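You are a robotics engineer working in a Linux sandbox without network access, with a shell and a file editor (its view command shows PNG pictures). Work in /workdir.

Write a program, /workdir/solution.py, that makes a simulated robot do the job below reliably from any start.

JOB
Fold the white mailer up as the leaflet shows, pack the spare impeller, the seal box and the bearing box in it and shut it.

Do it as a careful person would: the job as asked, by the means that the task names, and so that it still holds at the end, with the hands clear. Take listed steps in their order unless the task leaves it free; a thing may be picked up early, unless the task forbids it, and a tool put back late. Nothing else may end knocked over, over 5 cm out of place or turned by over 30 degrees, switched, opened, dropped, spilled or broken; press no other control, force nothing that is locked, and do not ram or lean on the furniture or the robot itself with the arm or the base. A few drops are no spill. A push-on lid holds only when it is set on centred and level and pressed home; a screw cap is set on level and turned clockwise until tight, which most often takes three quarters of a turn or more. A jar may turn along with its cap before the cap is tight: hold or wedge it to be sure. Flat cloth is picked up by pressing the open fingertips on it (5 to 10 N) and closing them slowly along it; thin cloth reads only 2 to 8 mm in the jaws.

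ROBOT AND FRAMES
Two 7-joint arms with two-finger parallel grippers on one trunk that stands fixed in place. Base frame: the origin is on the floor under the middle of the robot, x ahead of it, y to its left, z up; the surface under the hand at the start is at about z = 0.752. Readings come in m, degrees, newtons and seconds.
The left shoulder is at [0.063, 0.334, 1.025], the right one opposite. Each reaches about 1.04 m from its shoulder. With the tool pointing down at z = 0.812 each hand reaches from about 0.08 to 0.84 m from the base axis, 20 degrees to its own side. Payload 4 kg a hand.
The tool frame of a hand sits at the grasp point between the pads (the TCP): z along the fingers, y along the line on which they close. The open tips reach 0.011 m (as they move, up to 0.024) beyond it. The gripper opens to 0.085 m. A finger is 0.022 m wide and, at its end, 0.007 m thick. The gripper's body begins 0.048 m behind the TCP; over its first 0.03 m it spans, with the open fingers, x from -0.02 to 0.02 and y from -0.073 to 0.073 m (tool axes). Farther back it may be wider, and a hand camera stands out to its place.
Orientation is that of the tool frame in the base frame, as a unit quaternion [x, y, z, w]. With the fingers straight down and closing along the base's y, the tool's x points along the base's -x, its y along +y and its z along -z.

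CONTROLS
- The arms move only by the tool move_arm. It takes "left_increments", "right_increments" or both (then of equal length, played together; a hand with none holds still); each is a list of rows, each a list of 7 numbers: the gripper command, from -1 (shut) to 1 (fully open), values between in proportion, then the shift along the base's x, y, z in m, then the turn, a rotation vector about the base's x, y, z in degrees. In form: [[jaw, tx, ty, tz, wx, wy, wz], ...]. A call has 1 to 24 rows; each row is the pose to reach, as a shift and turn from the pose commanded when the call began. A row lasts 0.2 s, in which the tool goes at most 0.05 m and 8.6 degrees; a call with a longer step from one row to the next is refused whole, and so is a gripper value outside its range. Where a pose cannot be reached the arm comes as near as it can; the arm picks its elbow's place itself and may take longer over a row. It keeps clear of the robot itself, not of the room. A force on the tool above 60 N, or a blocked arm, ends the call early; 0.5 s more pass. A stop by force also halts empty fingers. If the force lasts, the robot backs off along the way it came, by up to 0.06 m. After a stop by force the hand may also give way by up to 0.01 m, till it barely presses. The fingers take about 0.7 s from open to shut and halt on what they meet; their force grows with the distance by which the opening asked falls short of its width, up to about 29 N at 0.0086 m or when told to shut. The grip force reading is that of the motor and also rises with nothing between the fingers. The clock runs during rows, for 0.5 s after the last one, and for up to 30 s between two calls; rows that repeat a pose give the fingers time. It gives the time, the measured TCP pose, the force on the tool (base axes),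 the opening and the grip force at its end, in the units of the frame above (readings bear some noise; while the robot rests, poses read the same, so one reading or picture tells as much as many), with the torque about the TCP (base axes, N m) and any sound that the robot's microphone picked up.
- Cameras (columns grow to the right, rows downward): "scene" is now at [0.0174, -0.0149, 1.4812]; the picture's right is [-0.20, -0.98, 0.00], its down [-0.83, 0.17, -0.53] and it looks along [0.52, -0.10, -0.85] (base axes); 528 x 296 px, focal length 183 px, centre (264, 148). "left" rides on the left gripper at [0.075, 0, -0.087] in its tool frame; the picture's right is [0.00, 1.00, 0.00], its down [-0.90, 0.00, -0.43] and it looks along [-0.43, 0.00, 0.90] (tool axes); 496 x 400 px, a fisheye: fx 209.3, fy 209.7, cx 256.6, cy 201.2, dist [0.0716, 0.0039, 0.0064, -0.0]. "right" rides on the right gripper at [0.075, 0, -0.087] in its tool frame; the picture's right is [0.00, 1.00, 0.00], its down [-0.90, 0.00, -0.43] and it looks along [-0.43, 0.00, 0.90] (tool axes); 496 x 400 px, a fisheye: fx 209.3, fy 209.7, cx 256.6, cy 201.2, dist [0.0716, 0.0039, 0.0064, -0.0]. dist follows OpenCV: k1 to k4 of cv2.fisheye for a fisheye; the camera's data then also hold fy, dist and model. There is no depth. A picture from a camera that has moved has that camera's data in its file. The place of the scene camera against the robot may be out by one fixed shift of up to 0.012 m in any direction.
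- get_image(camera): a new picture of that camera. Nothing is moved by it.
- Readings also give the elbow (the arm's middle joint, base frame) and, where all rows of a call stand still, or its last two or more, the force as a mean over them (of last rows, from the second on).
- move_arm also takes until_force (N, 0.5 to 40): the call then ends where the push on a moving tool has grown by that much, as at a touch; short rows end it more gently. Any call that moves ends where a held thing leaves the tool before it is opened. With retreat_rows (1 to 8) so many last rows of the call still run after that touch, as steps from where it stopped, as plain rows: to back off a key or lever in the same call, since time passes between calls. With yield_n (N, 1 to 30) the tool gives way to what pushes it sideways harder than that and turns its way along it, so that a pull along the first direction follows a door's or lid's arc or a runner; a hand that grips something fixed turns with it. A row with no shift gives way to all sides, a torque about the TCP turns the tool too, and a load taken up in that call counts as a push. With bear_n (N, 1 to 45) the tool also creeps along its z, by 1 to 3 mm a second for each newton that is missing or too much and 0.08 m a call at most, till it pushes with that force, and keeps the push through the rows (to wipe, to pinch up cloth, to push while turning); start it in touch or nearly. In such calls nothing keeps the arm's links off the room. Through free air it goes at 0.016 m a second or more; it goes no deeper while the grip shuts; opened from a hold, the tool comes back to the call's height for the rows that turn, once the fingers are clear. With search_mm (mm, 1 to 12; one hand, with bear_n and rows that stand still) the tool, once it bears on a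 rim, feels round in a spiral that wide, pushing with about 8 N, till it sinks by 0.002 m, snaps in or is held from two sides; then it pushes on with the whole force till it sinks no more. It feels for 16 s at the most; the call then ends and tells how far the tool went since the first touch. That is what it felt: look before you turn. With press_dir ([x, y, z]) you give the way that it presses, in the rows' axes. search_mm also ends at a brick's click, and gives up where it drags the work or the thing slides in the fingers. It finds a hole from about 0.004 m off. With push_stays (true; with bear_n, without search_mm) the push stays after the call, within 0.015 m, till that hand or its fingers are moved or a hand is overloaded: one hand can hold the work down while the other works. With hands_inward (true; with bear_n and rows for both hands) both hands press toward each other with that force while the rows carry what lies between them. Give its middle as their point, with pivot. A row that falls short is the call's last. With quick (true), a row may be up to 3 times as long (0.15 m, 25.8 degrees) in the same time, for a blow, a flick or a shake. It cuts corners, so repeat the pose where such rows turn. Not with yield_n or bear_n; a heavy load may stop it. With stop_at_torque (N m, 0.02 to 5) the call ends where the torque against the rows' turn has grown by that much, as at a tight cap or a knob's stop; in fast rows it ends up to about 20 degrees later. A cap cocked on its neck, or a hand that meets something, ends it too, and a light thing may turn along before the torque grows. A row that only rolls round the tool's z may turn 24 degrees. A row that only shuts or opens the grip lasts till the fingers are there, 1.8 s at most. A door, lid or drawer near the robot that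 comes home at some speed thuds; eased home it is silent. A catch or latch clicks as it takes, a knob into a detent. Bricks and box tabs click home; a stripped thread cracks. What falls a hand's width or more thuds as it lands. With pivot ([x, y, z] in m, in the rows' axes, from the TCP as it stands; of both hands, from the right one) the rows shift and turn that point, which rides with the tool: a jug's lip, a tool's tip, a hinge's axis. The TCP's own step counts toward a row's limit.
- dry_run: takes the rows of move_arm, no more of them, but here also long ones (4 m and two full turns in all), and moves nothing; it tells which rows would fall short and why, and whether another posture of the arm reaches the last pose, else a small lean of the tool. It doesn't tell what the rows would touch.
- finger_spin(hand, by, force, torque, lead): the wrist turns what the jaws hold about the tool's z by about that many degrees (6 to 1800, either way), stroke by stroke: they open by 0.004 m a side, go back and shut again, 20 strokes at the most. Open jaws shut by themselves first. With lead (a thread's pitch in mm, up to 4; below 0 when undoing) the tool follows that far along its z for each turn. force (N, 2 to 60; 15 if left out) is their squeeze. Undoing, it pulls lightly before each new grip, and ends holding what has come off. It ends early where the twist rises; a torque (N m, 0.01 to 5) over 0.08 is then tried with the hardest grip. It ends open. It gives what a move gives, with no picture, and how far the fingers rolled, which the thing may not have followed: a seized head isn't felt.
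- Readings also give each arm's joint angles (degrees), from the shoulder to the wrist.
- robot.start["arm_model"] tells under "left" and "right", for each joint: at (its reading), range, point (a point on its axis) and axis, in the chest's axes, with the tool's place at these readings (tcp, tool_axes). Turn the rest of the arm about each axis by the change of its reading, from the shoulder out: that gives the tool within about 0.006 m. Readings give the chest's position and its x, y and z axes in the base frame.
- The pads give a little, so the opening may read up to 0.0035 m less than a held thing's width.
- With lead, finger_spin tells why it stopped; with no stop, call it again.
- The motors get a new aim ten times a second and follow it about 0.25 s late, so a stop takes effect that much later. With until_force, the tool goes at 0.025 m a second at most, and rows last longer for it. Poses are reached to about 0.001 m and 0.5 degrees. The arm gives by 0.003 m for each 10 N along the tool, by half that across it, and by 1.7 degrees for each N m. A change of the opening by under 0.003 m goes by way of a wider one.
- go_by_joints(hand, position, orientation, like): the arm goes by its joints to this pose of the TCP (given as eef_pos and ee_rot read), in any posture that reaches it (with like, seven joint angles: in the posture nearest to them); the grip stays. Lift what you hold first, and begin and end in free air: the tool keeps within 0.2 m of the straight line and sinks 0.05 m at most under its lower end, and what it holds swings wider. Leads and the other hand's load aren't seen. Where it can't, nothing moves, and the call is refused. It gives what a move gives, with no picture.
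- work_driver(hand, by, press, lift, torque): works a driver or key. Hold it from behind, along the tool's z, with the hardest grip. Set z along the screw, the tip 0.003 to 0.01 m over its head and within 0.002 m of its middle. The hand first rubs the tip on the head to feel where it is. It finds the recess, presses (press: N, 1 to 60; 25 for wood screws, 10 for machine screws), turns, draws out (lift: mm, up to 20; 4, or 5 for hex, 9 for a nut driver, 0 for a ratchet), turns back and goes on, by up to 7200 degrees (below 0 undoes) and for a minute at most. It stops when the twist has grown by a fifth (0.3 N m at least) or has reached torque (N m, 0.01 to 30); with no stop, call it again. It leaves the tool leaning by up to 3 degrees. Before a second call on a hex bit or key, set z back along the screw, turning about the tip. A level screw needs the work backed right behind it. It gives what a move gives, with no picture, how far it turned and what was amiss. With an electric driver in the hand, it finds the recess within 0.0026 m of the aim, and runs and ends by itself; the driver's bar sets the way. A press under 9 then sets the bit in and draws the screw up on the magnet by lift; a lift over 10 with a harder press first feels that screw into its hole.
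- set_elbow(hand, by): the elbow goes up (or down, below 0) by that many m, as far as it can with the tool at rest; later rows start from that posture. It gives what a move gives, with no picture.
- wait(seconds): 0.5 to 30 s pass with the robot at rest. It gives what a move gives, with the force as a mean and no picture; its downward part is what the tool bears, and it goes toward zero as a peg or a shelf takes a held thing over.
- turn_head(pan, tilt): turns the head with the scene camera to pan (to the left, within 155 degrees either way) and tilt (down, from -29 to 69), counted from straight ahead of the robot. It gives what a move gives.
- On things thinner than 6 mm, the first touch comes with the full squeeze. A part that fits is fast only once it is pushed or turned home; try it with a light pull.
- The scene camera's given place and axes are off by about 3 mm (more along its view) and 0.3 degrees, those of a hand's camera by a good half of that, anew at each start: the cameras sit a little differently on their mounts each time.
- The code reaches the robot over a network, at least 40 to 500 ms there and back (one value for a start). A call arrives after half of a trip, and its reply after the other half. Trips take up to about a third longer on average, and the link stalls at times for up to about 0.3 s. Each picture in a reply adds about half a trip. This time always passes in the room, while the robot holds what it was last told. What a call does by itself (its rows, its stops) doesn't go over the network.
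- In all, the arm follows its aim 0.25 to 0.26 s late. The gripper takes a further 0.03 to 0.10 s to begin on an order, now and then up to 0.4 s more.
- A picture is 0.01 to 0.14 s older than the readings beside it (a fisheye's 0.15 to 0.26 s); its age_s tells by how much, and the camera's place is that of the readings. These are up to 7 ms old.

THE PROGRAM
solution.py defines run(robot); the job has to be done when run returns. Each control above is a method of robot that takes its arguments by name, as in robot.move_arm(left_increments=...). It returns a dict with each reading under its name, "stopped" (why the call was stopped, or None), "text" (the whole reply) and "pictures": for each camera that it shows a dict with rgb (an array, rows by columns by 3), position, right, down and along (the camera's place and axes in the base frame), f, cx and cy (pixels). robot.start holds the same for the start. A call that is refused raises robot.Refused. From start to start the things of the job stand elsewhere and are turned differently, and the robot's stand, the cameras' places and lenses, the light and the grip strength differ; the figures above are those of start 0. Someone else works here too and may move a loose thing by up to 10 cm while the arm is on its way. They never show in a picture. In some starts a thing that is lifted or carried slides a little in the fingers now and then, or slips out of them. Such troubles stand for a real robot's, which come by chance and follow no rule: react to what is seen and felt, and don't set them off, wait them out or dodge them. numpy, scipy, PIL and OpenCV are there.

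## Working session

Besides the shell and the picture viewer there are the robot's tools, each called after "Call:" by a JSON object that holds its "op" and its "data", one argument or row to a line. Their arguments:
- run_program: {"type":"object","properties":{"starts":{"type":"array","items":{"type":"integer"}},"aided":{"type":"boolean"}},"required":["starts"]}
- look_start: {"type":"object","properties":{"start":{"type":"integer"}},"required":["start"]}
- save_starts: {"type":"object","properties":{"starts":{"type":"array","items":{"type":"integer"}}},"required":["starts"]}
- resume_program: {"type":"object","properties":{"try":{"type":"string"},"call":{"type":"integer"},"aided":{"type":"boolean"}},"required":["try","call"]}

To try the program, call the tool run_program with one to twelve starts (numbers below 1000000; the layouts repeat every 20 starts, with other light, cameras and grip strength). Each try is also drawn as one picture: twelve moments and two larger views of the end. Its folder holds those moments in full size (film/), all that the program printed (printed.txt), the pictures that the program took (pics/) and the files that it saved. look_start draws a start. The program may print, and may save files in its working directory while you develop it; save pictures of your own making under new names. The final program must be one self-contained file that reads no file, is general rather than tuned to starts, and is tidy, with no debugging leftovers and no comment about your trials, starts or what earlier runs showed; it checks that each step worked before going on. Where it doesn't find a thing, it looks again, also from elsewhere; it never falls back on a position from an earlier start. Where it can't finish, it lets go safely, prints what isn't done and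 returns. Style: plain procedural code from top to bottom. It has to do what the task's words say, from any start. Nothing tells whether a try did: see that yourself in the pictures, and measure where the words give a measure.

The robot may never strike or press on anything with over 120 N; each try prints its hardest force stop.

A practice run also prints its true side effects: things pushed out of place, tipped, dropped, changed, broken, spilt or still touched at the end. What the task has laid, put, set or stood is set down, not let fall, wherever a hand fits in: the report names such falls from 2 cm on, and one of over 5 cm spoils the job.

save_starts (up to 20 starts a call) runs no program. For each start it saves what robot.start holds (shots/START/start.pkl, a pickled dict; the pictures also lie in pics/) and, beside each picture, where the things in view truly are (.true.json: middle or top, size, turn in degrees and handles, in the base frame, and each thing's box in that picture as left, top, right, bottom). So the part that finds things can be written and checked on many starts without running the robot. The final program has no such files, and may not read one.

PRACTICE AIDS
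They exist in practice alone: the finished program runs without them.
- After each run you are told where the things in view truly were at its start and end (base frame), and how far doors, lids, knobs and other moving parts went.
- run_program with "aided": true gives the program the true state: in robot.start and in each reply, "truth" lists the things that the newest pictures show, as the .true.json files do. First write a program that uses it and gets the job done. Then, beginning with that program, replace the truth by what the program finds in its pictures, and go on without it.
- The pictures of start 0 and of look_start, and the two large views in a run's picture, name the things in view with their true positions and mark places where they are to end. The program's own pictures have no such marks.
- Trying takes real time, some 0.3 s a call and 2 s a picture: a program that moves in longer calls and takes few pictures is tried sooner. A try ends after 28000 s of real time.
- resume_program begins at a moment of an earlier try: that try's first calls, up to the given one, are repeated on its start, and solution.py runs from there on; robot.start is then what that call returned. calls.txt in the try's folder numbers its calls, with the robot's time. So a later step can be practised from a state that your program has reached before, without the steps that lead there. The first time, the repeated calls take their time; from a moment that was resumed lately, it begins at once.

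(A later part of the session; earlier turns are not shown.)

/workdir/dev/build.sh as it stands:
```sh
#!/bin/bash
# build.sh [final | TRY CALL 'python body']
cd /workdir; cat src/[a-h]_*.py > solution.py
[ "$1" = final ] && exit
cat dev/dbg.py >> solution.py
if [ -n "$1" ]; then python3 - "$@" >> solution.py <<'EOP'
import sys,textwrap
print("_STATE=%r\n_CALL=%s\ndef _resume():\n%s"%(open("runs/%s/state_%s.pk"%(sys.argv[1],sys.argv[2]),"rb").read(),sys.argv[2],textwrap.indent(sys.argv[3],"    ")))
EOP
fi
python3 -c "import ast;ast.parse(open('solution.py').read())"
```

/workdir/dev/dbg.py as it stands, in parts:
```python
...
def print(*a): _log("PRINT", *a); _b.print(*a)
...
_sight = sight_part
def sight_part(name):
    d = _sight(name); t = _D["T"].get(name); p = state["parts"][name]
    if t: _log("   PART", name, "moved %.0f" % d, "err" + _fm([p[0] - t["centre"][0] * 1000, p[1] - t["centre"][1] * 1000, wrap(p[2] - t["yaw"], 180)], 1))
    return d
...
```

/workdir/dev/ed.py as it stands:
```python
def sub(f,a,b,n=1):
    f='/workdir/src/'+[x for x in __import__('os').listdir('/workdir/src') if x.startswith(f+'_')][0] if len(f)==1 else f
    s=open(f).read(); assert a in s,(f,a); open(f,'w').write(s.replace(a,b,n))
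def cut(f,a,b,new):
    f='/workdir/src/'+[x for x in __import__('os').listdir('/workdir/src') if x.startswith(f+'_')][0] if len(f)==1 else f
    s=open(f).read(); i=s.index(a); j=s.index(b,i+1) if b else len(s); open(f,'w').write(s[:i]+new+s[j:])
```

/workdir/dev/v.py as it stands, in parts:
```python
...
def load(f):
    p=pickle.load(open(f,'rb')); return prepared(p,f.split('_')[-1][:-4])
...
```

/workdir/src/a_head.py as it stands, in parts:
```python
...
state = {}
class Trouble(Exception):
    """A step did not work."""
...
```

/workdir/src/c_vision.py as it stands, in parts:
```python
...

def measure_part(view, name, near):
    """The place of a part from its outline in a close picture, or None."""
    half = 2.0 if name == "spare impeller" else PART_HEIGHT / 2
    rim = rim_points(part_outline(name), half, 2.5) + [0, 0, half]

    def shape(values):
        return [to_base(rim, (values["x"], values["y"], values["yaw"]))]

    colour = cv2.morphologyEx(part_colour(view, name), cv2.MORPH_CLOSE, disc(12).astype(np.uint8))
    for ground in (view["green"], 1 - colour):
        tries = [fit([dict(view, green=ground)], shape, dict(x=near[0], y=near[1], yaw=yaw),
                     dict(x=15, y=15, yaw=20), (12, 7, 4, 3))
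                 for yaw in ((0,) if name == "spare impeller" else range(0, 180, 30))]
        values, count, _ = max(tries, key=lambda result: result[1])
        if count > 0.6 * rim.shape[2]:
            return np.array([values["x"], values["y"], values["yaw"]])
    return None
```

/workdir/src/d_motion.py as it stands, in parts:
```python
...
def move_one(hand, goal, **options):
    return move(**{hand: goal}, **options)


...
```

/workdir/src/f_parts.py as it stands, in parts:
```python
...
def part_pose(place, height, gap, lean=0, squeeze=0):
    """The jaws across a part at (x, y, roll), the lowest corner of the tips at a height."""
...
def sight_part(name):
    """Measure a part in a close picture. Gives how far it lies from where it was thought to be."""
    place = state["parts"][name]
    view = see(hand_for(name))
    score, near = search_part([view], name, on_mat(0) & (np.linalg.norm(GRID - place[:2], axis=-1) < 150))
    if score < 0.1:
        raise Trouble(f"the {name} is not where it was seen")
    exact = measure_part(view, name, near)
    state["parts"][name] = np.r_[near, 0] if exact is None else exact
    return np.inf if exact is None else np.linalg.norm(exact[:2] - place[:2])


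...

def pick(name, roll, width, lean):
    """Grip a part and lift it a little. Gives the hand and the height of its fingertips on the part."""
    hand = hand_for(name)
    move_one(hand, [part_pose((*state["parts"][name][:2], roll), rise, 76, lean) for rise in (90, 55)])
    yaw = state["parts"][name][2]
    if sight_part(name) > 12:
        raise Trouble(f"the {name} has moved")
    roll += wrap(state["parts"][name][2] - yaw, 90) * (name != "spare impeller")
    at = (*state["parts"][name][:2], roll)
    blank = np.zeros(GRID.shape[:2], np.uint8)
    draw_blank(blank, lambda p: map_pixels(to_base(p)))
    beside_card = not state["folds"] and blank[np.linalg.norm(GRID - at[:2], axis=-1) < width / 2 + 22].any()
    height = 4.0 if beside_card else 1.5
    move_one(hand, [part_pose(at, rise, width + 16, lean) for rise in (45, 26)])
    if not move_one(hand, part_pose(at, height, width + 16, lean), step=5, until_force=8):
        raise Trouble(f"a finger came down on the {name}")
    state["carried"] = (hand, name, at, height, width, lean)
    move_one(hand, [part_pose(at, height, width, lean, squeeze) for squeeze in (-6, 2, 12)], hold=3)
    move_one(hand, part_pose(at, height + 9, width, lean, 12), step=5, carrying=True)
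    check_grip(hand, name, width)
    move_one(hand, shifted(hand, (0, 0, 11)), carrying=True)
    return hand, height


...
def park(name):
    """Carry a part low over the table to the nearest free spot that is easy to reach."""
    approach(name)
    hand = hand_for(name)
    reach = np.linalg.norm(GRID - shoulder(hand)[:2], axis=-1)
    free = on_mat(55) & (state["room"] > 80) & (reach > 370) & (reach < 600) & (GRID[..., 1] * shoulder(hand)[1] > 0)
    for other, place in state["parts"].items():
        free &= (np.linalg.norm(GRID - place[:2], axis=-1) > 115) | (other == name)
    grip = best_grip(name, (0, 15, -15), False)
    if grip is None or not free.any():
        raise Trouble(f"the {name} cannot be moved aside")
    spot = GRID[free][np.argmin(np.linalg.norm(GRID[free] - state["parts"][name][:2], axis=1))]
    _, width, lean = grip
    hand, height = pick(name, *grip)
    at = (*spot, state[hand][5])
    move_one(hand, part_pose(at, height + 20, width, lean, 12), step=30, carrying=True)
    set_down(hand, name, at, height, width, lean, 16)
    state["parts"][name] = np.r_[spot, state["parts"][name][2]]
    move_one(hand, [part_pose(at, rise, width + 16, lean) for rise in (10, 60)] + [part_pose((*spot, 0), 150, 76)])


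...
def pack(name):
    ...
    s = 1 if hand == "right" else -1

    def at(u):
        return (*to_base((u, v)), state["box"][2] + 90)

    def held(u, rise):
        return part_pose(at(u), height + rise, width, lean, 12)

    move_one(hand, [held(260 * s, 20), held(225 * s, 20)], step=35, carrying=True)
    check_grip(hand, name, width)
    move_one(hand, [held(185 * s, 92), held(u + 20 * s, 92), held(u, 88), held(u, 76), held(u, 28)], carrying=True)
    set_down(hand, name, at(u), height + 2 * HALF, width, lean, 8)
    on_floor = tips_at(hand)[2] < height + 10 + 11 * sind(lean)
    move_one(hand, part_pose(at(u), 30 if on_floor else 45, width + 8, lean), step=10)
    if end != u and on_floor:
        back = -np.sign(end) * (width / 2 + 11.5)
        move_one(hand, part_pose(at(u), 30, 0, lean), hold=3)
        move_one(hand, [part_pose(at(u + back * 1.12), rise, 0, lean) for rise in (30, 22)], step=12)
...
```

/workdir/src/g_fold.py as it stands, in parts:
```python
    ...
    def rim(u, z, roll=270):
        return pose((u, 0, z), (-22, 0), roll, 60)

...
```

View /tmp/a.png

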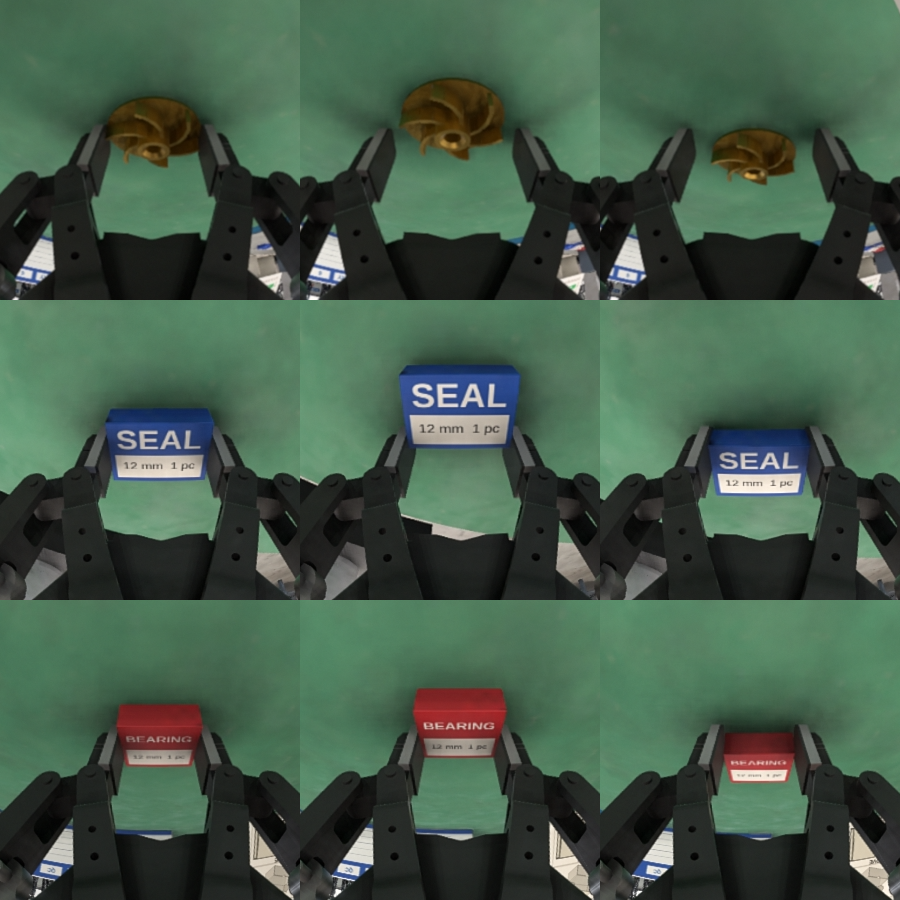

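```bash
cd /workdir && python3 - <<'E'
exec(open('dev/ed.py').read())
sub('c','''def measure_part(view, name, near):
    """The place of a part from its outline in a close picture, or None."""''','''def measure_part(view, name, near, share=0.6):
    """The place of a part from a close picture that shows this share of its outline, or None."""''')
sub('c','count > 0.6 * rim.shape[2]','count > share * rim.shape[2]')
sub('f','def sight_part(name):','def sight_part(name, share=0.6):')
sub('f','exact = measure_part(view, name, near)\n    state','exact = measure_part(view, name, near, share)\n    state')
sub('f','''def pick(name, roll, width, lean):''','''def pick(name, roll, width, lean, centred=False):''')
sub('f','''hold=3)
    move_one(hand, part_pose(at, height + 9,''','''hold=3)
    if centred and 8 < sight_part(name, 0.35) < np.inf:
        raise Trouble(f"the {name} is not in the middle of the fingers")
    move_one(hand, part_pose(at, height + 9,''')
sub('f','''    hand, height = pick(name, *grip)
    s = 1''','''    hand, height = pick(name, *grip, centred=True)
    s = 1''')
sub('f','''    move_one(hand, [held(260 * s, 20), held(225 * s, 20)], step=35, carrying=True)
''','''    start = np.r_[state["parts"][name][:2], state[hand][5]]
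    way = at(260 * s) - start
    shares = np.linspace(0, 1, 2 + int(abs(way[2]) / 32))[1:]
    turning = [part_pose(start + way * (t ** 0.7, t ** 0.7, t), height + 20, width, lean, 12) for t in shares]
    move_one(hand, turning + [held(225 * s, 20)], step=35, carrying=True)
''')
sub('dev/dbg.py','''def sight_part(name):
    d = _sight(name);''','''def sight_part(name, *a):
    d = _sight(name, *a);''')
E
dev/build.sh; python3 - <<'E'
import pickle,cv2,numpy as np,glob
from PIL import Image
import json
print(glob.glob('/workdir/pics/*')[:10], glob.glob('/workdir/dev/*'))
E
```

```text
[] ['/workdir/dev/model.py', '/workdir/dev/t.py', '/workdir/dev/dbg.py', '/workdir/dev/e15.py', '/workdir/dev/side.py', '/workdir/dev/e14_ok.py', '/workdir/dev/NOTES.md', '/workdir/dev/slides.py', '/workdir/dev/e2.py', '/workdir/dev/v.py', '/workdir/dev/e4.py', '/workdir/dev/e13.py', '/workdir/dev/e12.py', '/workdir/dev/e1.py', '/workdir/dev/cam.py', '/workdir/dev/e3.py', '/workdir/dev/e11.py', '/workdir/dev/lib0.py', '/workdir/dev/e8.py', '/workdir/dev/e7.py', '/workdir/dev/mont.py', '/workdir/dev/e5.py', '/workdir/dev/build.sh', '/workdir/dev/e6.py', '/workdir/dev/sum.sh', '/workdir/dev/e9.py', '/workdir/dev/show.sh', '/workdir/dev/lib1.py', '/workdir/dev/e14.py', '/workdir/dev/ed.py', '/workdir/dev/e10.py', '/workdir/dev/chk.py']
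```

```bash
cd /workdir; grep -l -i "leaflet" dev/*.py; ls runs | head -30 | tr '\n' ' '; ls runs/001_start0 runs/001_start0/pics 2>/dev/null | head -30 | tr '\n' ' '
```

```text
002_start0 003_start0 004_start0 005_start0 006_start0 007_start0 008_start0 009_start0 010_start0 011_start0 012_start0 013_start14 014_start14 015_start14 016_start14 017_start14 018_start14 019_start14 020_start14 021_start14 022_start14 023_start14 024_start14 025_start14 026_start14 027_start14 028_start14 029_start14 030_start14 031_start14 
```

```bash
cd /workdir; ls runs/002_start0 runs/002_start0/pics | head -40 | tr '\n' ' '; ls /tmp/*.png
```

```text
runs/002_start0: blank0_left.pkl blank1_left.pkl blank2_left.pkl blank3_left.pkl blank4_left.pkl calls.txt end_scene.pkl film film.png leaf1_left.pkl leaf1_scene.pkl leafb0_left.pkl leafb1_left.pkl leafb2_left.pkl leafb3_left.pkl leafb4_left.pkl leafb5_left.pkl pics printed.txt solution.py  runs/002_start0/pics: 000_left.json 000_left.png 000_right.json 000_right.png 000_scene.json 000_scene.png 003_left.json 003_left.png 004_scene.json 004_scene.png 006_left.json 006_left.png 008_left.json 008_left.png 011_left.json 011_left.png 013_left.json /tmp/a.png
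/tmp/all0.png
/tmp/all1.png
/tmp/left.png
/tmp/m.png
/tmp/m2.png
/tmp/right.png
/tmp/scene.png
```

```bash
cd /workdir && python3 - <<'E'
import pickle,cv2,numpy as np
from PIL import Image
ims=[]
for f in ('leaf1_left','leafb0_left','leafb2_left','leafb3_left','leafb4_left','leafb5_left'):
    p=pickle.load(open(f'runs/002_start0/{f}.pkl','rb')); 
    ims.append(p['rgb'] if 'rgb' in p else p['pictures']['left']['rgb'])
Image.fromarray(np.vstack([np.hstack(ims[:3]),np.hstack(ims[3:])])).save('/tmp/a.png')
E
```

```text
(no output)
```

View /tmp/a.png

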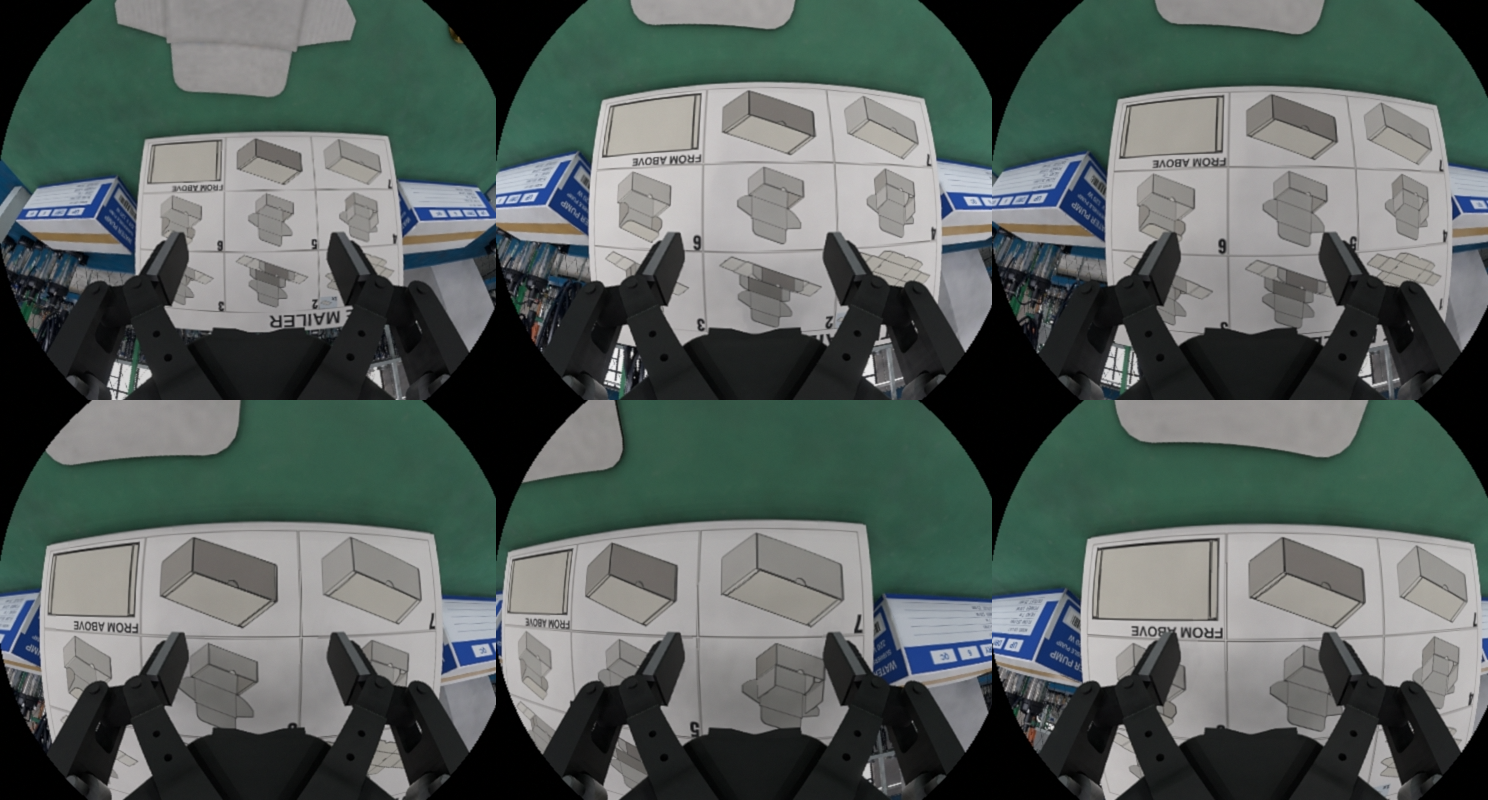

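```bash
cd /workdir && dev/build.sh final && python3 - <<'E'
import ast,re
s=open('solution.py').read(); t=ast.parse(s)
names=[n.name for n in t.body if isinstance(n,(ast.FunctionDef,ast.ClassDef))]+[x.id for n in t.body if isinstance(n,ast.Assign) for x in n.targets if isinstance(x,ast.Name)]
print('unused',[n for n in names if len(re.findall(r'\b'+n+r'\b',s))<2])
for f in ast.walk(t):
    if isinstance(f,ast.FunctionDef):
        st={n.id for n in ast.walk(f) if isinstance(n,ast.Name) and isinstance(n.ctx,ast.Store)}|{a.arg for a in f.args.args}
        ld={n.id for n in ast.walk(f) if isinstance(n,ast.Name) and isinstance(n.ctx,ast.Load)}
        if st-ld-{'_'}: print(f.name,st-ld)
print([ (i+1,len(l)) for i,l in enumerate(s.split('\n')) if len(l)>120], len(s.split('\n')))
print([ (i+1) for i,l in enumerate(s.split('\n')) if l.startswith('# ---')])
E
grep -n -B3 '^# -----' solution.py | cut -c1-60 | head -50; dev/build.sh
```

```text
unused ['run']
put_back {'name'}
[(319, 121), (463, 126), (642, 125), (729, 121), (983, 124), (988, 125), (1032, 121)] 1427
[57, 135, 360, 589, 695, 944, 1269]
54-    return turned(np.array(p) - [x, y, TABLE][:np.shape(p
55-
56-
57:# -------------------------------------------------------
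--
132-        cv2.fillPoly(image, [np.int32(np.round(pixels(np
133-
134-
135:# ------------------------------------------------------
--
357-    return None
358-
359-
360:# ------------------------------------------------------
--
586-        raise Trouble("the card is not in the fingers")
587-
588-
589:# ------------------------------------------------------
--
692-    raise Trouble("not found: " + ", ".join(names))
693-
694-
695:# ------------------------------------------------------
--
941-            move_one(hand, part_pose(at(end + back), 4.5
942-        move_one(hand, [shifted(hand, (np.sign(back) * 4
943-    move_one(hand, [part_pose(at(0), 110, state[hand][6]
944:# ------------------------------------------------------
--
1266-    state["folds"]["back"] = 91
1267-
1268-
1269:# -----------------------------------------------------
```

Call:
{"op": "run_program", "data": {
  "starts": [28,32,34,37,21,24,30,33,46,49],
  "aided": true
}}

```text
start 28: the program ran to its end; ended at 622 s after 350 calls; force stops 0; side effects: none; picture: runs/049_start28/film.png
truly, at the start (base frame, m): white mailer middle [0.5, 0.117, 0.753], turned -143.0 degrees; spare impeller middle [0.524, 0.335, 0.76], turned 160.0 degrees; white mailer inside top [0.502, 0.113, 0.755], turned -143.0 degrees; seal box middle [0.558, -0.285, 0.76], turned -109.0 degrees; bearing box middle [0.481, -0.223, 0.76], turned 122.0 degrees; white mailer left front ear middle [0.537, 0.254, 0.753], turned to -0.0 degrees (shut 90.0, open 0.0); white mailer front wall middle [0.447, 0.187, 0.753], turned to -0.0 degrees (shut 90.0, open 0.0); white mailer left outer wall middle [0.605, 0.196, 0.753], turned to -0.0 degrees (shut 90.0, open 0.0); white mailer left wall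 top middle [0.637, 0.22, 0.753], turned to 0.0 degrees (shut 90.0, open 0.0); white mailer right front ear middle [0.357, 0.118, 0.753], turned to -0.0 degrees (shut 90.0, open 0.0); white mailer left inner wall middle [0.669, 0.244, 0.753], turned to 0.0 degrees (shut 90.0, open 0.0); white mailer right lid wing middle [0.518, -0.089, 0.753], turned to 0.0 degrees (shut 90.0, open 0.0); white mailer left back ear middle [0.643, 0.115, 0.753], turned to 0.0 degrees (shut 90.0, open 0.0); white mailer right back ear middle [0.463, -0.021, 0.753], turned to 0.0 degrees (shut 90.0, open 0.0); white mailer back wall middle [0.554, 0.045, 0.753], turned to -0.0 degrees (shut 90.0, open 0.0); white mailer right outer wall middle [0.395, 0.038, 0.753], turned to -0.0 degrees (shut 90.0, open 0.0)
truly, at the end (base frame, m): white mailer middle [0.427, 0.003, 0.753], turned -92.0 degrees; white mailer right wall top middle [0.423, -0.087, 0.829], turned to 88.7 degrees (shut 90.0, open 0.0); white mailer left wall top middle [0.43, 0.093, 0.829], turned to 84.1 degrees (shut 90.0, open 0.0); white mailer right outer wall middle [0.423, -0.091, 0.791], turned to 89.6 degrees (shut 90.0, open 0.0); white mailer right lid wing middle [0.426, -0.079, 0.799], turned to 89.9 degrees (shut 90.0, open 0.0); white mailer left outer wall middle [0.431, 0.096, 0.791], turned to 89.7 degrees (shut 90.0, open 0.0); white mailer right inner wall middle [0.423, -0.083, 0.792], turned to 90.7 degrees (shut 90.0, open 0.0); white mailer left inner wall middle [0.43, 0.089, 0.793], turned to 95.3 degrees (shut 90.0, open 0.0); white mailer left front ear middle [0.4, 0.094, 0.791], turned to 89.4 degrees (shut 90.0, open 0.0); white mailer lid middle [0.427, 0.003, 0.826], turned to 91.6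 degrees (shut 90.0, open 0.0); white mailer back wall middle [0.477, 0.001, 0.791], turned to 91.0 degrees (shut 90.0, open 0.0); white mailer tuck flap middle [0.378, 0.005, 0.79], turned to 88.0 degrees (shut 90.0, open 0.0); white mailer front wall middle [0.373, 0.005, 0.791], turned to 87.4 degrees (shut 90.0, open 0.0)
truly, parts that move: white mailer left front ear turns from 90 (shut) to 0 (open) degrees: -0 at the start, -30.6 to 154.9 on the way, 89.4 at the end; white mailer front wall turns from 90 (shut) to 0 (open) degrees: -0 at the start, -0.6 to 147.9 on the way, 87.4 at the end; white mailer left outer wall turns from 90 (shut) to 0 (open) degrees: -0 at the start, -0.1 to 90.3 on the way, 89.7 at the end; white mailer left wall top turns from 90 (shut) to 0 (open) degrees: 0 at the start, 0 to 91.3 on the way, 84.1 at the end; white mailer right front ear turns from 90 (shut) to 0 (open) degrees: -0 at the start, -30.6 to 156.9 on the way, 89.4 at the end; white mailer left inner wall turns from 90 (shut) to 0 (open) degrees: 0 at the start, 0 to 110.8 on the way, 95.3 at the end; white mailer right lid wing turns from 90 (shut) to 0 (open) degrees: 0 at the start, 0 to 159.5 on the way, 89.9 at the end; white mailer left back ear turns from 90 (shut) to 0 (open) degrees: 0 at the start, -26 to 155 on the way, 89.5 at the end
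the mailer is folded, packed and shut

start 32: the program ran to its end; ended at 671 s after 338 calls; force stops 0; side effects: none; picture: runs/049_start32/film.png
truly, at the start (base frame, m): white mailer middle [0.571, -0.079, 0.753], turned -115.0 degrees; spare impeller middle [0.501, 0.196, 0.76], turned -3.0 degrees; white mailer inside top [0.575, -0.08, 0.755], turned -115.0 degrees; seal box middle [0.603, -0.322, 0.76], turned -113.0 degrees; bearing box middle [0.692, -0.365, 0.76], turned -114.0 degrees; white mailer left front ear middle [0.539, 0.061, 0.753], turned to -0.0 degrees (shut 90.0, open 0.0); white mailer left outer wall middle [0.626, 0.04, 0.753], turned to -0.0 degrees (shut 90.0, open 0.0); white mailer left wall top middle [0.643, 0.077, 0.753], turned to 0.0 degrees (shut 90.0, open 0.0); white mailer left inner wall middle [0.66, 0.114, 0.753], turned to 0.0 degrees (shut 90.0, open 0.0); white mailer front wall middle [0.49, -0.041, 0.753], turned to -0.0 degrees (shut 90.0, open 0.0); white mailer right inner wall middle [0.482, -0.271, 0.753], turned to 0.0 degrees (shut 90.0, open 0.0); white mailer left back ear middle [0.698, -0.013, 0.753], turned to 0.0 degrees (shut 90.0, open 0.0); white mailer right wall top middle [0.499, -0.234, 0.753], turned to 0.0 degrees (shut 90.0, open 0.0); white mailer right outer wall middle [0.516, -0.197, 0.753], turned to -0.0 degrees (shut 90.0, open 0.0); white mailer back wall middle [0.652, -0.116, 0.753], turned to -0.0 degrees (shut 90.0, open 0.0); white mailer right front ear middle [0.444, -0.144, 0.753], turned to -0.0 degrees (shut 90.0, open 0.0)
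truly, at the end (base frame, m): white mailer left wall top middle [0.546, 0.095, 0.829], turned to 82.7 degrees (shut 90.0, open 0.0); white mailer right wall top middle [0.539, -0.085, 0.829], turned to 85.5 degrees (shut 90.0, open 0.0); white mailer left outer wall middle [0.546, 0.098, 0.791], turned to 89.7 degrees (shut 90.0, open 0.0); white mailer right outer wall middle [0.539, -0.089, 0.791], turned to 89.7 degrees (shut 90.0, open 0.0); white mailer right lid wing middle [0.542, -0.077, 0.799], turned to 89.2 degrees (shut 90.0, open 0.0); white mailer left inner wall middle [0.546, 0.091, 0.793], turned to 96.7 degrees (shut 90.0, open 0.0); white mailer right inner wall middle [0.54, -0.081, 0.792], turned to 94.0 degrees (shut 90.0, open 0.0); white mailer lid middle [0.543, 0.005, 0.826], turned to 91.6 degrees (shut 90.0, open 0.0); white mailer back wall middle [0.594, 0.003, 0.791], turned to 91.0 degrees (shut 90.0, open 0.0); white mailer tuck flap middle [0.494, 0.007, 0.79], turned to 88.0 degrees (shut 90.0, open 0.0); white mailer front wall middle [0.491, 0.007, 0.791], turned to 89.3 degrees (shut 90.0, open 0.0)
truly, parts that move: white mailer left front ear turns from 90 (shut) to 0 (open) degrees: -0 at the start, -31.7 to 155.5 on the way, 89.5 at the end; white mailer left outer wall turns from 90 (shut) to 0 (open) degrees: -0 at the start, -0.1 to 90.3 on the way, 89.7 at the end; white mailer left wall top turns from 90 (shut) to 0 (open) degrees: 0 at the start, 0 to 92.6 on the way, 82.7 at the end; white mailer left inner wall turns from 90 (shut) to 0 (open) degrees: 0 at the start, 0 to 108.5 on the way, 96.7 at the end; white mailer front wall turns from 90 (shut) to 0 (open) degrees: -0 at the start, -0.7 to 148.1 on the way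, 89.3 at the end; white mailer right inner wall turns from 90 (shut) to 0 (open) degrees: 0 at the start, 0 to 101.9 on the way, 94 at the end; white mailer left back ear turns from 90 (shut) to 0 (open) degrees: 0 at the start, -27.4 to 156.6 on the way, 89.5 at the end; white mailer right wall top turns from 90 (shut) to 0 (open) degrees: 0 at the start, 0 to 92.6 on the way, 85.5 at the end
the mailer is folded, packed and shut

start 34: the program ran to its end; ended at 718 s after 383 calls; force stops 0; side effects: none; picture: runs/049_start34/film.png
truly, at the start (base frame, m): white mailer middle [0.436, -0.028, 0.753], turned -81.0 degrees; spare impeller middle [0.352, 0.368, 0.76], turned 37.0 degrees; white mailer inside top [0.44, -0.027, 0.755], turned -81.0 degrees; seal box middle [0.596, -0.29, 0.76], turned -121.0 degrees; bearing box middle [0.35, -0.283, 0.76], turned 121.0 degrees; white mailer right inner wall middle [0.469, -0.237, 0.753], turned to 0.0 degrees (shut 90.0, open 0.0); white mailer right wall top middle [0.463, -0.197, 0.753], turned to 0.0 degrees (shut 90.0, open 0.0); white mailer right outer wall middle [0.457, -0.157, 0.753], turned to -0.0 degrees (shut 90.0, open 0.0); white mailer right back ear middle [0.54, -0.125, 0.753], turned to 0.0 degrees (shut 90.0, open 0.0); white mailer right front ear middle [0.367, -0.153, 0.753], turned to -0.0 degrees (shut 90.0, open 0.0); white mailer right lid wing middle [0.626, -0.109, 0.753], turned to 0.0 degrees (shut 90.0, open 0.0); white mailer left wall top middle [0.409, 0.142, 0.753], turned to 0.0 degrees (shut 90.0, open 0.0); white mailer left outer wall middle [0.416, 0.102, 0.753], turned to -0.0 degrees (shut 90.0, open 0.0); white mailer left inner wall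 middle [0.403, 0.181, 0.753], turned to 0.0 degrees (shut 90.0, open 0.0); white mailer left back ear middle [0.505, 0.097, 0.753], turned to 0.0 degrees (shut 90.0, open 0.0); white mailer back wall middle [0.524, -0.014, 0.753], turned to -0.0 degrees (shut 90.0, open 0.0)
truly, at the end (base frame, m): white mailer middle [0.442, 0.001, 0.753], turned -90.0 degrees; white mailer left wall top middle [0.442, 0.091, 0.829], turned to 85.6 degrees (shut 90.0, open 0.0); white mailer right wall top middle [0.442, -0.089, 0.829], turned to 86.0 degrees (shut 90.0, open 0.0); white mailer left outer wall middle [0.442, 0.095, 0.791], turned to 89.6 degrees (shut 90.0, open 0.0); white mailer right outer wall middle [0.442, -0.092, 0.791], turned to 89.7 degrees (shut 90.0, open 0.0); white mailer right lid wing middle [0.445, -0.081, 0.799], turned to 89.2 degrees (shut 90.0, open 0.0); white mailer left inner wall middle [0.442, 0.088, 0.792], turned to 93.8 degrees (shut 90.0, open 0.0); white mailer right inner wall middle [0.442, -0.085, 0.792], turned to 93.5 degrees (shut 90.0, open 0.0); white mailer lid middle [0.443, 0.001, 0.826], turned to 91.6 degrees (shut 90.0, open 0.0); white mailer back wall middle [0.493, 0.001, 0.791], turned to 91.0 degrees (shut 90.0, open 0.0); white mailer front wall middle [0.39, 0.001, 0.791], turned to 89.3 degrees (shut 90.0, open 0.0); leaflet middle [0.861, 0.022, 0.885], turned -88.0 degrees
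truly, parts that move: white mailer right inner wall turns from 90 (shut) to 0 (open) degrees: 0 at the start, 0 to 110 on the way, 93.5 at the end; white mailer right wall top turns from 90 (shut) to 0 (open) degrees: 0 at the start, 0 to 92.3 on the way, 86 at the end; white mailer right outer wall turns from 90 (shut) to 0 (open) degrees: -0 at the start, -0 to 90.3 on the way, 89.7 at the end; white mailer right back ear turns from 90 (shut) to 0 (open) degrees: 0 at the start, -27.1 to 156.7 on the way, 89.5 at the end; white mailer right front ear turns from 90 (shut) to 0 (open) degrees: -0 at the start, -27.9 to 156.4 on the way, 89.5 at the end; white mailer right lid wing turns from 90 (shut) to 0 (open) degrees: 0 at the start, 0 to 156.4 on the way, 89.2 at the end; white mailer left wall top turns from 90 (shut) to 0 (open) degrees: 0 at the start, 0 to 92.4 on the way, 85.6 at the end; white mailer left outer wall turns from 90 (shut) to 0 (open) degrees: -0 at the start, -0.1 to 90.3 on the way, 89.6 at the end
looking again, because stopped in row 8 (right hand): the held thing left the tool; the commanded pose is now the measured one
looking again, because a finger came down on the bearing box
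the mailer is folded, packed and shut

start 37: the program ran to its end; ended at 619 s after 350 calls; force stops 0; side effects: none; picture: runs/049_start37/film.png
truly, at the start (base frame, m): white mailer middle [0.559, -0.032, 0.753], turned -120.0 degrees; spare impeller middle [0.512, 0.337, 0.76], turned -50.0 degrees; white mailer inside top [0.563, -0.034, 0.755], turned -120.0 degrees; seal box middle [0.563, -0.266, 0.76], turned -25.0 degrees; bearing box middle [0.612, -0.338, 0.76], turned 88.0 degrees; white mailer front wall middle [0.482, 0.011, 0.753], turned to -0.0 degrees (shut 90.0, open 0.0); white mailer left front ear middle [0.539, 0.109, 0.753], turned to -0.0 degrees (shut 90.0, open 0.0); white mailer right inner wall middle [0.455, -0.216, 0.753], turned to 0.0 degrees (shut 90.0, open 0.0); white mailer right wall top middle [0.475, -0.182, 0.753], turned to 0.0 degrees (shut 90.0, open 0.0); white mailer left outer wall middle [0.624, 0.082, 0.753], turned to -0.0 degrees (shut 90.0, open 0.0); white mailer right front ear middle [0.428, -0.087, 0.753], turned to -0.0 degrees (shut 90.0, open 0.0); white mailer right outer wall middle [0.495, -0.146, 0.753], turned to -0.0 degrees (shut 90.0, open 0.0); white mailer left wall top middle [0.644, 0.117, 0.753], turned to 0.0 degrees (shut 90.0, open 0.0); white mailer left inner wall middle [0.664, 0.152, 0.753], turned to 0.0 degrees (shut 90.0, open 0.0); white mailer right back ear middle [0.58, -0.174, 0.753], turned to 0.0 degrees (shut 90.0, open 0.0); white mailer left back ear middle [0.691, 0.023, 0.753], turned to 0.0 degrees (shut 90.0, open 0.0)
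truly, at the end (base frame, m): white mailer middle [0.539, -0.002, 0.753], turned -92.0 degrees; white mailer right wall top middle [0.535, -0.092, 0.829], turned to 84.9 degrees (shut 90.0, open 0.0); white mailer left wall top middle [0.543, 0.088, 0.829], turned to 82.8 degrees (shut 90.0, open 0.0); white mailer right outer wall middle [0.535, -0.095, 0.791], turned to 89.7 degrees (shut 90.0, open 0.0); white mailer left outer wall middle [0.543, 0.092, 0.791], turned to 89.7 degrees (shut 90.0, open 0.0); white mailer right lid wing middle [0.538, -0.084, 0.799], turned to 89.9 degrees (shut 90.0, open 0.0); white mailer right inner wall middle [0.536, -0.088, 0.793], turned to 94.5 degrees (shut 90.0, open 0.0); white mailer left inner wall middle [0.543, 0.085, 0.793], turned to 96.6 degrees (shut 90.0, open 0.0); white mailer lid middle [0.54, -0.002, 0.826], turned to 91.6 degrees (shut 90.0, open 0.0); white mailer back wall middle [0.59, -0.004, 0.791], turned to 91.0 degrees (shut 90.0, open 0.0); white mailer tuck flap middle [0.49, 0.0, 0.79], turned to 88.0 degrees (shut 90.0, open 0.0); white mailer front wall middle [0.487, 0.0, 0.791], turned to 89.3 degrees (shut 90.0, open 0.0); leaflet middle [1.008, 0.059, 0.885], turned -94.0 degrees
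truly, parts that move: white mailer front wall turns from 90 (shut) to 0 (open) degrees: -0 at the start, -0.5 to 146.8 on the way, 89.3 at the end; white mailer left front ear turns from 90 (shut) to 0 (open) degrees: -0 at the start, -27.9 to 155.4 on the way, 89.5 at the end; white mailer right inner wall turns from 90 (shut) to 0 (open) degrees: 0 at the start, 0 to 108.7 on the way, 94.5 at the end; white mailer right wall top turns from 90 (shut) to 0 (open) degrees: 0 at the start, 0 to 93.1 on the way, 84.9 at the end; white mailer left outer wall turns from 90 (shut) to 0 (open) degrees: -0 at the start, -0.1 to 90.3 on the way, 89.7 at the end; white mailer right front ear turns from 90 (shut) to 0 (open) degrees: -0 at the start, -27.9 to 153.8 on the way, 89.5 at the end; white mailer right outer wall turns from 90 (shut) to 0 (open) degrees: -0 at the start, -0 to 90.3 on the way, 89.7 at the end; white mailer left wall top turns from 90 (shut) to 0 (open) degrees: 0 at the start, 0 to 93.7 on the way, 82.8 at the end
the mailer is folded, packed and shut

start 21: the program ran to its end; ended at 667 s after 371 calls; force stops 0; side effects: none; picture: runs/049_start21/film.png
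truly, at the start (base frame, m): white mailer middle [0.539, 0.052, 0.753], turned -72.0 degrees; spare impeller middle [0.495, 0.339, 0.76], turned 151.0 degrees; white mailer inside top [0.543, 0.053, 0.755], turned -72.0 degrees; seal box middle [0.755, -0.086, 0.76], turned -175.0 degrees; bearing box middle [0.498, -0.179, 0.76], turned -31.0 degrees; white mailer left inner wall middle [0.475, 0.253, 0.753], turned to 0.0 degrees (shut 90.0, open 0.0); white mailer left wall top middle [0.487, 0.215, 0.753], turned to 0.0 degrees (shut 90.0, open 0.0); white mailer right inner wall middle [0.603, -0.15, 0.753], turned to 0.0 degrees (shut 90.0, open 0.0); white mailer right front ear middle [0.49, -0.082, 0.753], turned to -0.0 degrees (shut 90.0, open 0.0); white mailer right wall top middle [0.591, -0.112, 0.753], turned to 0.0 degrees (shut 90.0, open 0.0); white mailer right outer wall middle [0.579, -0.073, 0.753], turned to -0.0 degrees (shut 90.0, open 0.0); white mailer left back ear middle [0.589, 0.186, 0.753], turned to 0.0 degrees (shut 90.0, open 0.0); white mailer left outer wall middle [0.5, 0.177, 0.753], turned to -0.0 degrees (shut 90.0, open 0.0); white mailer left lid wing middle [0.673, 0.209, 0.753], turned to 0.0 degrees (shut 90.0, open 0.0); white mailer right back ear middle [0.657, -0.029, 0.753], turned to 0.0 degrees (shut 90.0, open 0.0); white mailer front wall middle [0.455, 0.025, 0.753], turned to -0.0 degrees (shut 90.0, open 0.0)
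truly, at the end (base frame, m): white mailer middle [0.482, 0.0, 0.753], turned -89.0 degrees; white mailer left wall top middle [0.481, 0.09, 0.829], turned to 82.6 degrees (shut 90.0, open 0.0); white mailer right wall top middle [0.483, -0.09, 0.829], turned to 85.6 degrees (shut 90.0, open 0.0); white mailer left outer wall middle [0.481, 0.094, 0.791], turned to 89.7 degrees (shut 90.0, open 0.0); white mailer right outer wall middle [0.483, -0.093, 0.791], turned to 89.7 degrees (shut 90.0, open 0.0); white mailer right lid wing middle [0.486, -0.082, 0.799], turned to 89.7 degrees (shut 90.0, open 0.0); white mailer left inner wall middle [0.481, 0.086, 0.793], turned to 96.8 degrees (shut 90.0, open 0.0); white mailer right inner wall middle [0.483, -0.086, 0.792], turned to 93.8 degrees (shut 90.0, open 0.0); white mailer left front ear middle [0.452, 0.09, 0.79], turned to 89.5 degrees (shut 90.0, open 0.0); white mailer lid middle [0.482, 0.0, 0.826], turned to 91.6 degrees (shut 90.0, open 0.0); white mailer back wall middle [0.533, 0.001, 0.791], turned to 91.0 degrees (shut 90.0, open 0.0); white mailer front wall middle [0.43, -0.001, 0.791], turned to 89.2 degrees (shut 90.0, open 0.0)
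truly, parts that move: white mailer left inner wall turns from 90 (shut) to 0 (open) degrees: 0 at the start, 0 to 110.7 on the way, 96.8 at the end; white mailer left wall top turns from 90 (shut) to 0 (open) degrees: 0 at the start, 0 to 92.1 on the way, 82.6 at the end; white mailer right inner wall turns from 90 (shut) to 0 (open) degrees: 0 at the start, 0 to 102.3 on the way, 93.8 at the end; white mailer right front ear turns from 90 (shut) to 0 (open) degrees: -0 at the start, -27.9 to 156.5 on the way, 89.5 at the end; white mailer right wall top turns from 90 (shut) to 0 (open) degrees: 0 at the start, 0 to 92.1 on the way, 85.6 at the end; white mailer right outer wall turns from 90 (shut) to 0 (open) degrees: -0 at the start, -0 to 90.3 on the way, 89.7 at the end; white mailer left back ear turns from 90 (shut) to 0 (open) degrees: 0 at the start, -27 to 156 on the way, 89.5 at the end; white mailer left outer wall turns from 90 (shut) to 0 (open) degrees: -0 at the start, -0.1 to 90.3 on the way, 89.7 at the end
the mailer is folded, packed and shut

start 24: the program ran to its end; ended at 709 s after 351 calls; force stops 0; side effects: none; picture: runs/049_start24/film.png
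truly, at the start (base frame, m): white mailer middle [0.562, 0.16, 0.753], turned -21.0 degrees; spare impeller middle [0.534, 0.51, 0.76], turned 127.0 degrees; white mailer inside top [0.563, 0.164, 0.755], turned -21.0 degrees; seal box middle [0.481, -0.08, 0.76], turned 17.0 degrees; bearing box middle [0.47, -0.339, 0.76], turned -28.0 degrees; white mailer left lid wing middle [0.524, 0.363, 0.753], turned to 0.0 degrees (shut 90.0, open 0.0); white mailer left back ear middle [0.489, 0.283, 0.753], turned to 0.0 degrees (shut 90.0, open 0.0); white mailer lid middle [0.626, 0.325, 0.753], turned to -0.0 degrees (shut 90.0, open 0.0); white mailer back wall middle [0.594, 0.243, 0.753], turned to -0.0 degrees (shut 90.0, open 0.0); white mailer tuck flap middle [0.657, 0.403, 0.753], turned to -0.0 degrees (shut 90.0, open 0.0); white mailer left outer wall middle [0.44, 0.208, 0.753], turned to -0.0 degrees (shut 90.0, open 0.0); white mailer left wall top middle [0.402, 0.223, 0.753], turned to -0.0 degrees (shut 90.0, open 0.0); white mailer left inner wall middle [0.365, 0.237, 0.753], turned to -0.0 degrees (shut 90.0, open 0.0); white mailer right lid wing middle [0.728, 0.284, 0.753], turned to 0.0 degrees (shut 90.0, open 0.0); white mailer right back ear middle [0.699, 0.201, 0.753], turned to 0.0 degrees (shut 90.0, open 0.0); white mailer left front ear middle [0.425, 0.12, 0.753], turned to -0.0 degrees (shut 90.0, open 0.0)
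truly, at the end (base frame, m): white mailer left wall top middle [0.484, 0.089, 0.829], turned to 82.5 degrees (shut 90.0, open 0.0); white mailer right wall top middle [0.484, -0.091, 0.829], turned to 83.4 degrees (shut 90.0, open 0.0); white mailer left outer wall middle [0.484, 0.093, 0.791], turned to 89.7 degrees (shut 90.0, open 0.0); white mailer right outer wall middle [0.484, -0.094, 0.791], turned to 89.7 degrees (shut 90.0, open 0.0); white mailer right lid wing middle [0.487, -0.082, 0.799], turned to 92.0 degrees (shut 90.0, open 0.0); white mailer left inner wall middle [0.484, 0.086, 0.793], turned to 96.9 degrees (shut 90.0, open 0.0); white mailer right inner wall middle [0.484, -0.087, 0.793], turned to 96.0 degrees (shut 90.0, open 0.0); white mailer lid middle [0.484, -0.001, 0.826], turned to 91.6 degrees (shut 90.0, open 0.0); white mailer back wall middle [0.535, -0.001, 0.791], turned to 91.0 degrees (shut 90.0, open 0.0); white mailer front wall middle [0.432, -0.001, 0.791], turned to 89.3 degrees (shut 90.0, open 0.0); leaflet middle [0.943, 0.082, 0.885], turned -96.0 degrees
truly, parts that move: white mailer left lid wing turns from 90 (shut) to 0 (open) degrees: 0 at the start, 0 to 158.5 on the way, 90 at the end; white mailer left back ear turns from 90 (shut) to 0 (open) degrees: 0 at the start, -25.1 to 155 on the way, 89.5 at the end; white mailer lid turns from 90 (shut) to 0 (open) degrees: -0 at the start, -26.9 to 91.6 on the way, 91.6 at the end; white mailer back wall turns from 90 (shut) to 0 (open) degrees: -0 at the start, -0 to 146.9 on the way, 91 at the end; white mailer tuck flap turns from 90 (shut) to 0 (open) degrees: -0 at the start, -1.1 to 111.4 on the way, 88 at the end; white mailer left outer wall turns from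 90 (shut) to 0 (open) degrees: -0 at the start, -0.1 to 90.3 on the way, 89.7 at the end; white mailer left wall top turns from 90 (shut) to 0 (open) degrees: -0 at the start, -0 to 90 on the way, 82.5 at the end; white mailer left inner wall turns from 90 (shut) to 0 (open) degrees: -0 at the start, -0 to 114 on the way, 96.9 at the end
the mailer is folded, packed and shut

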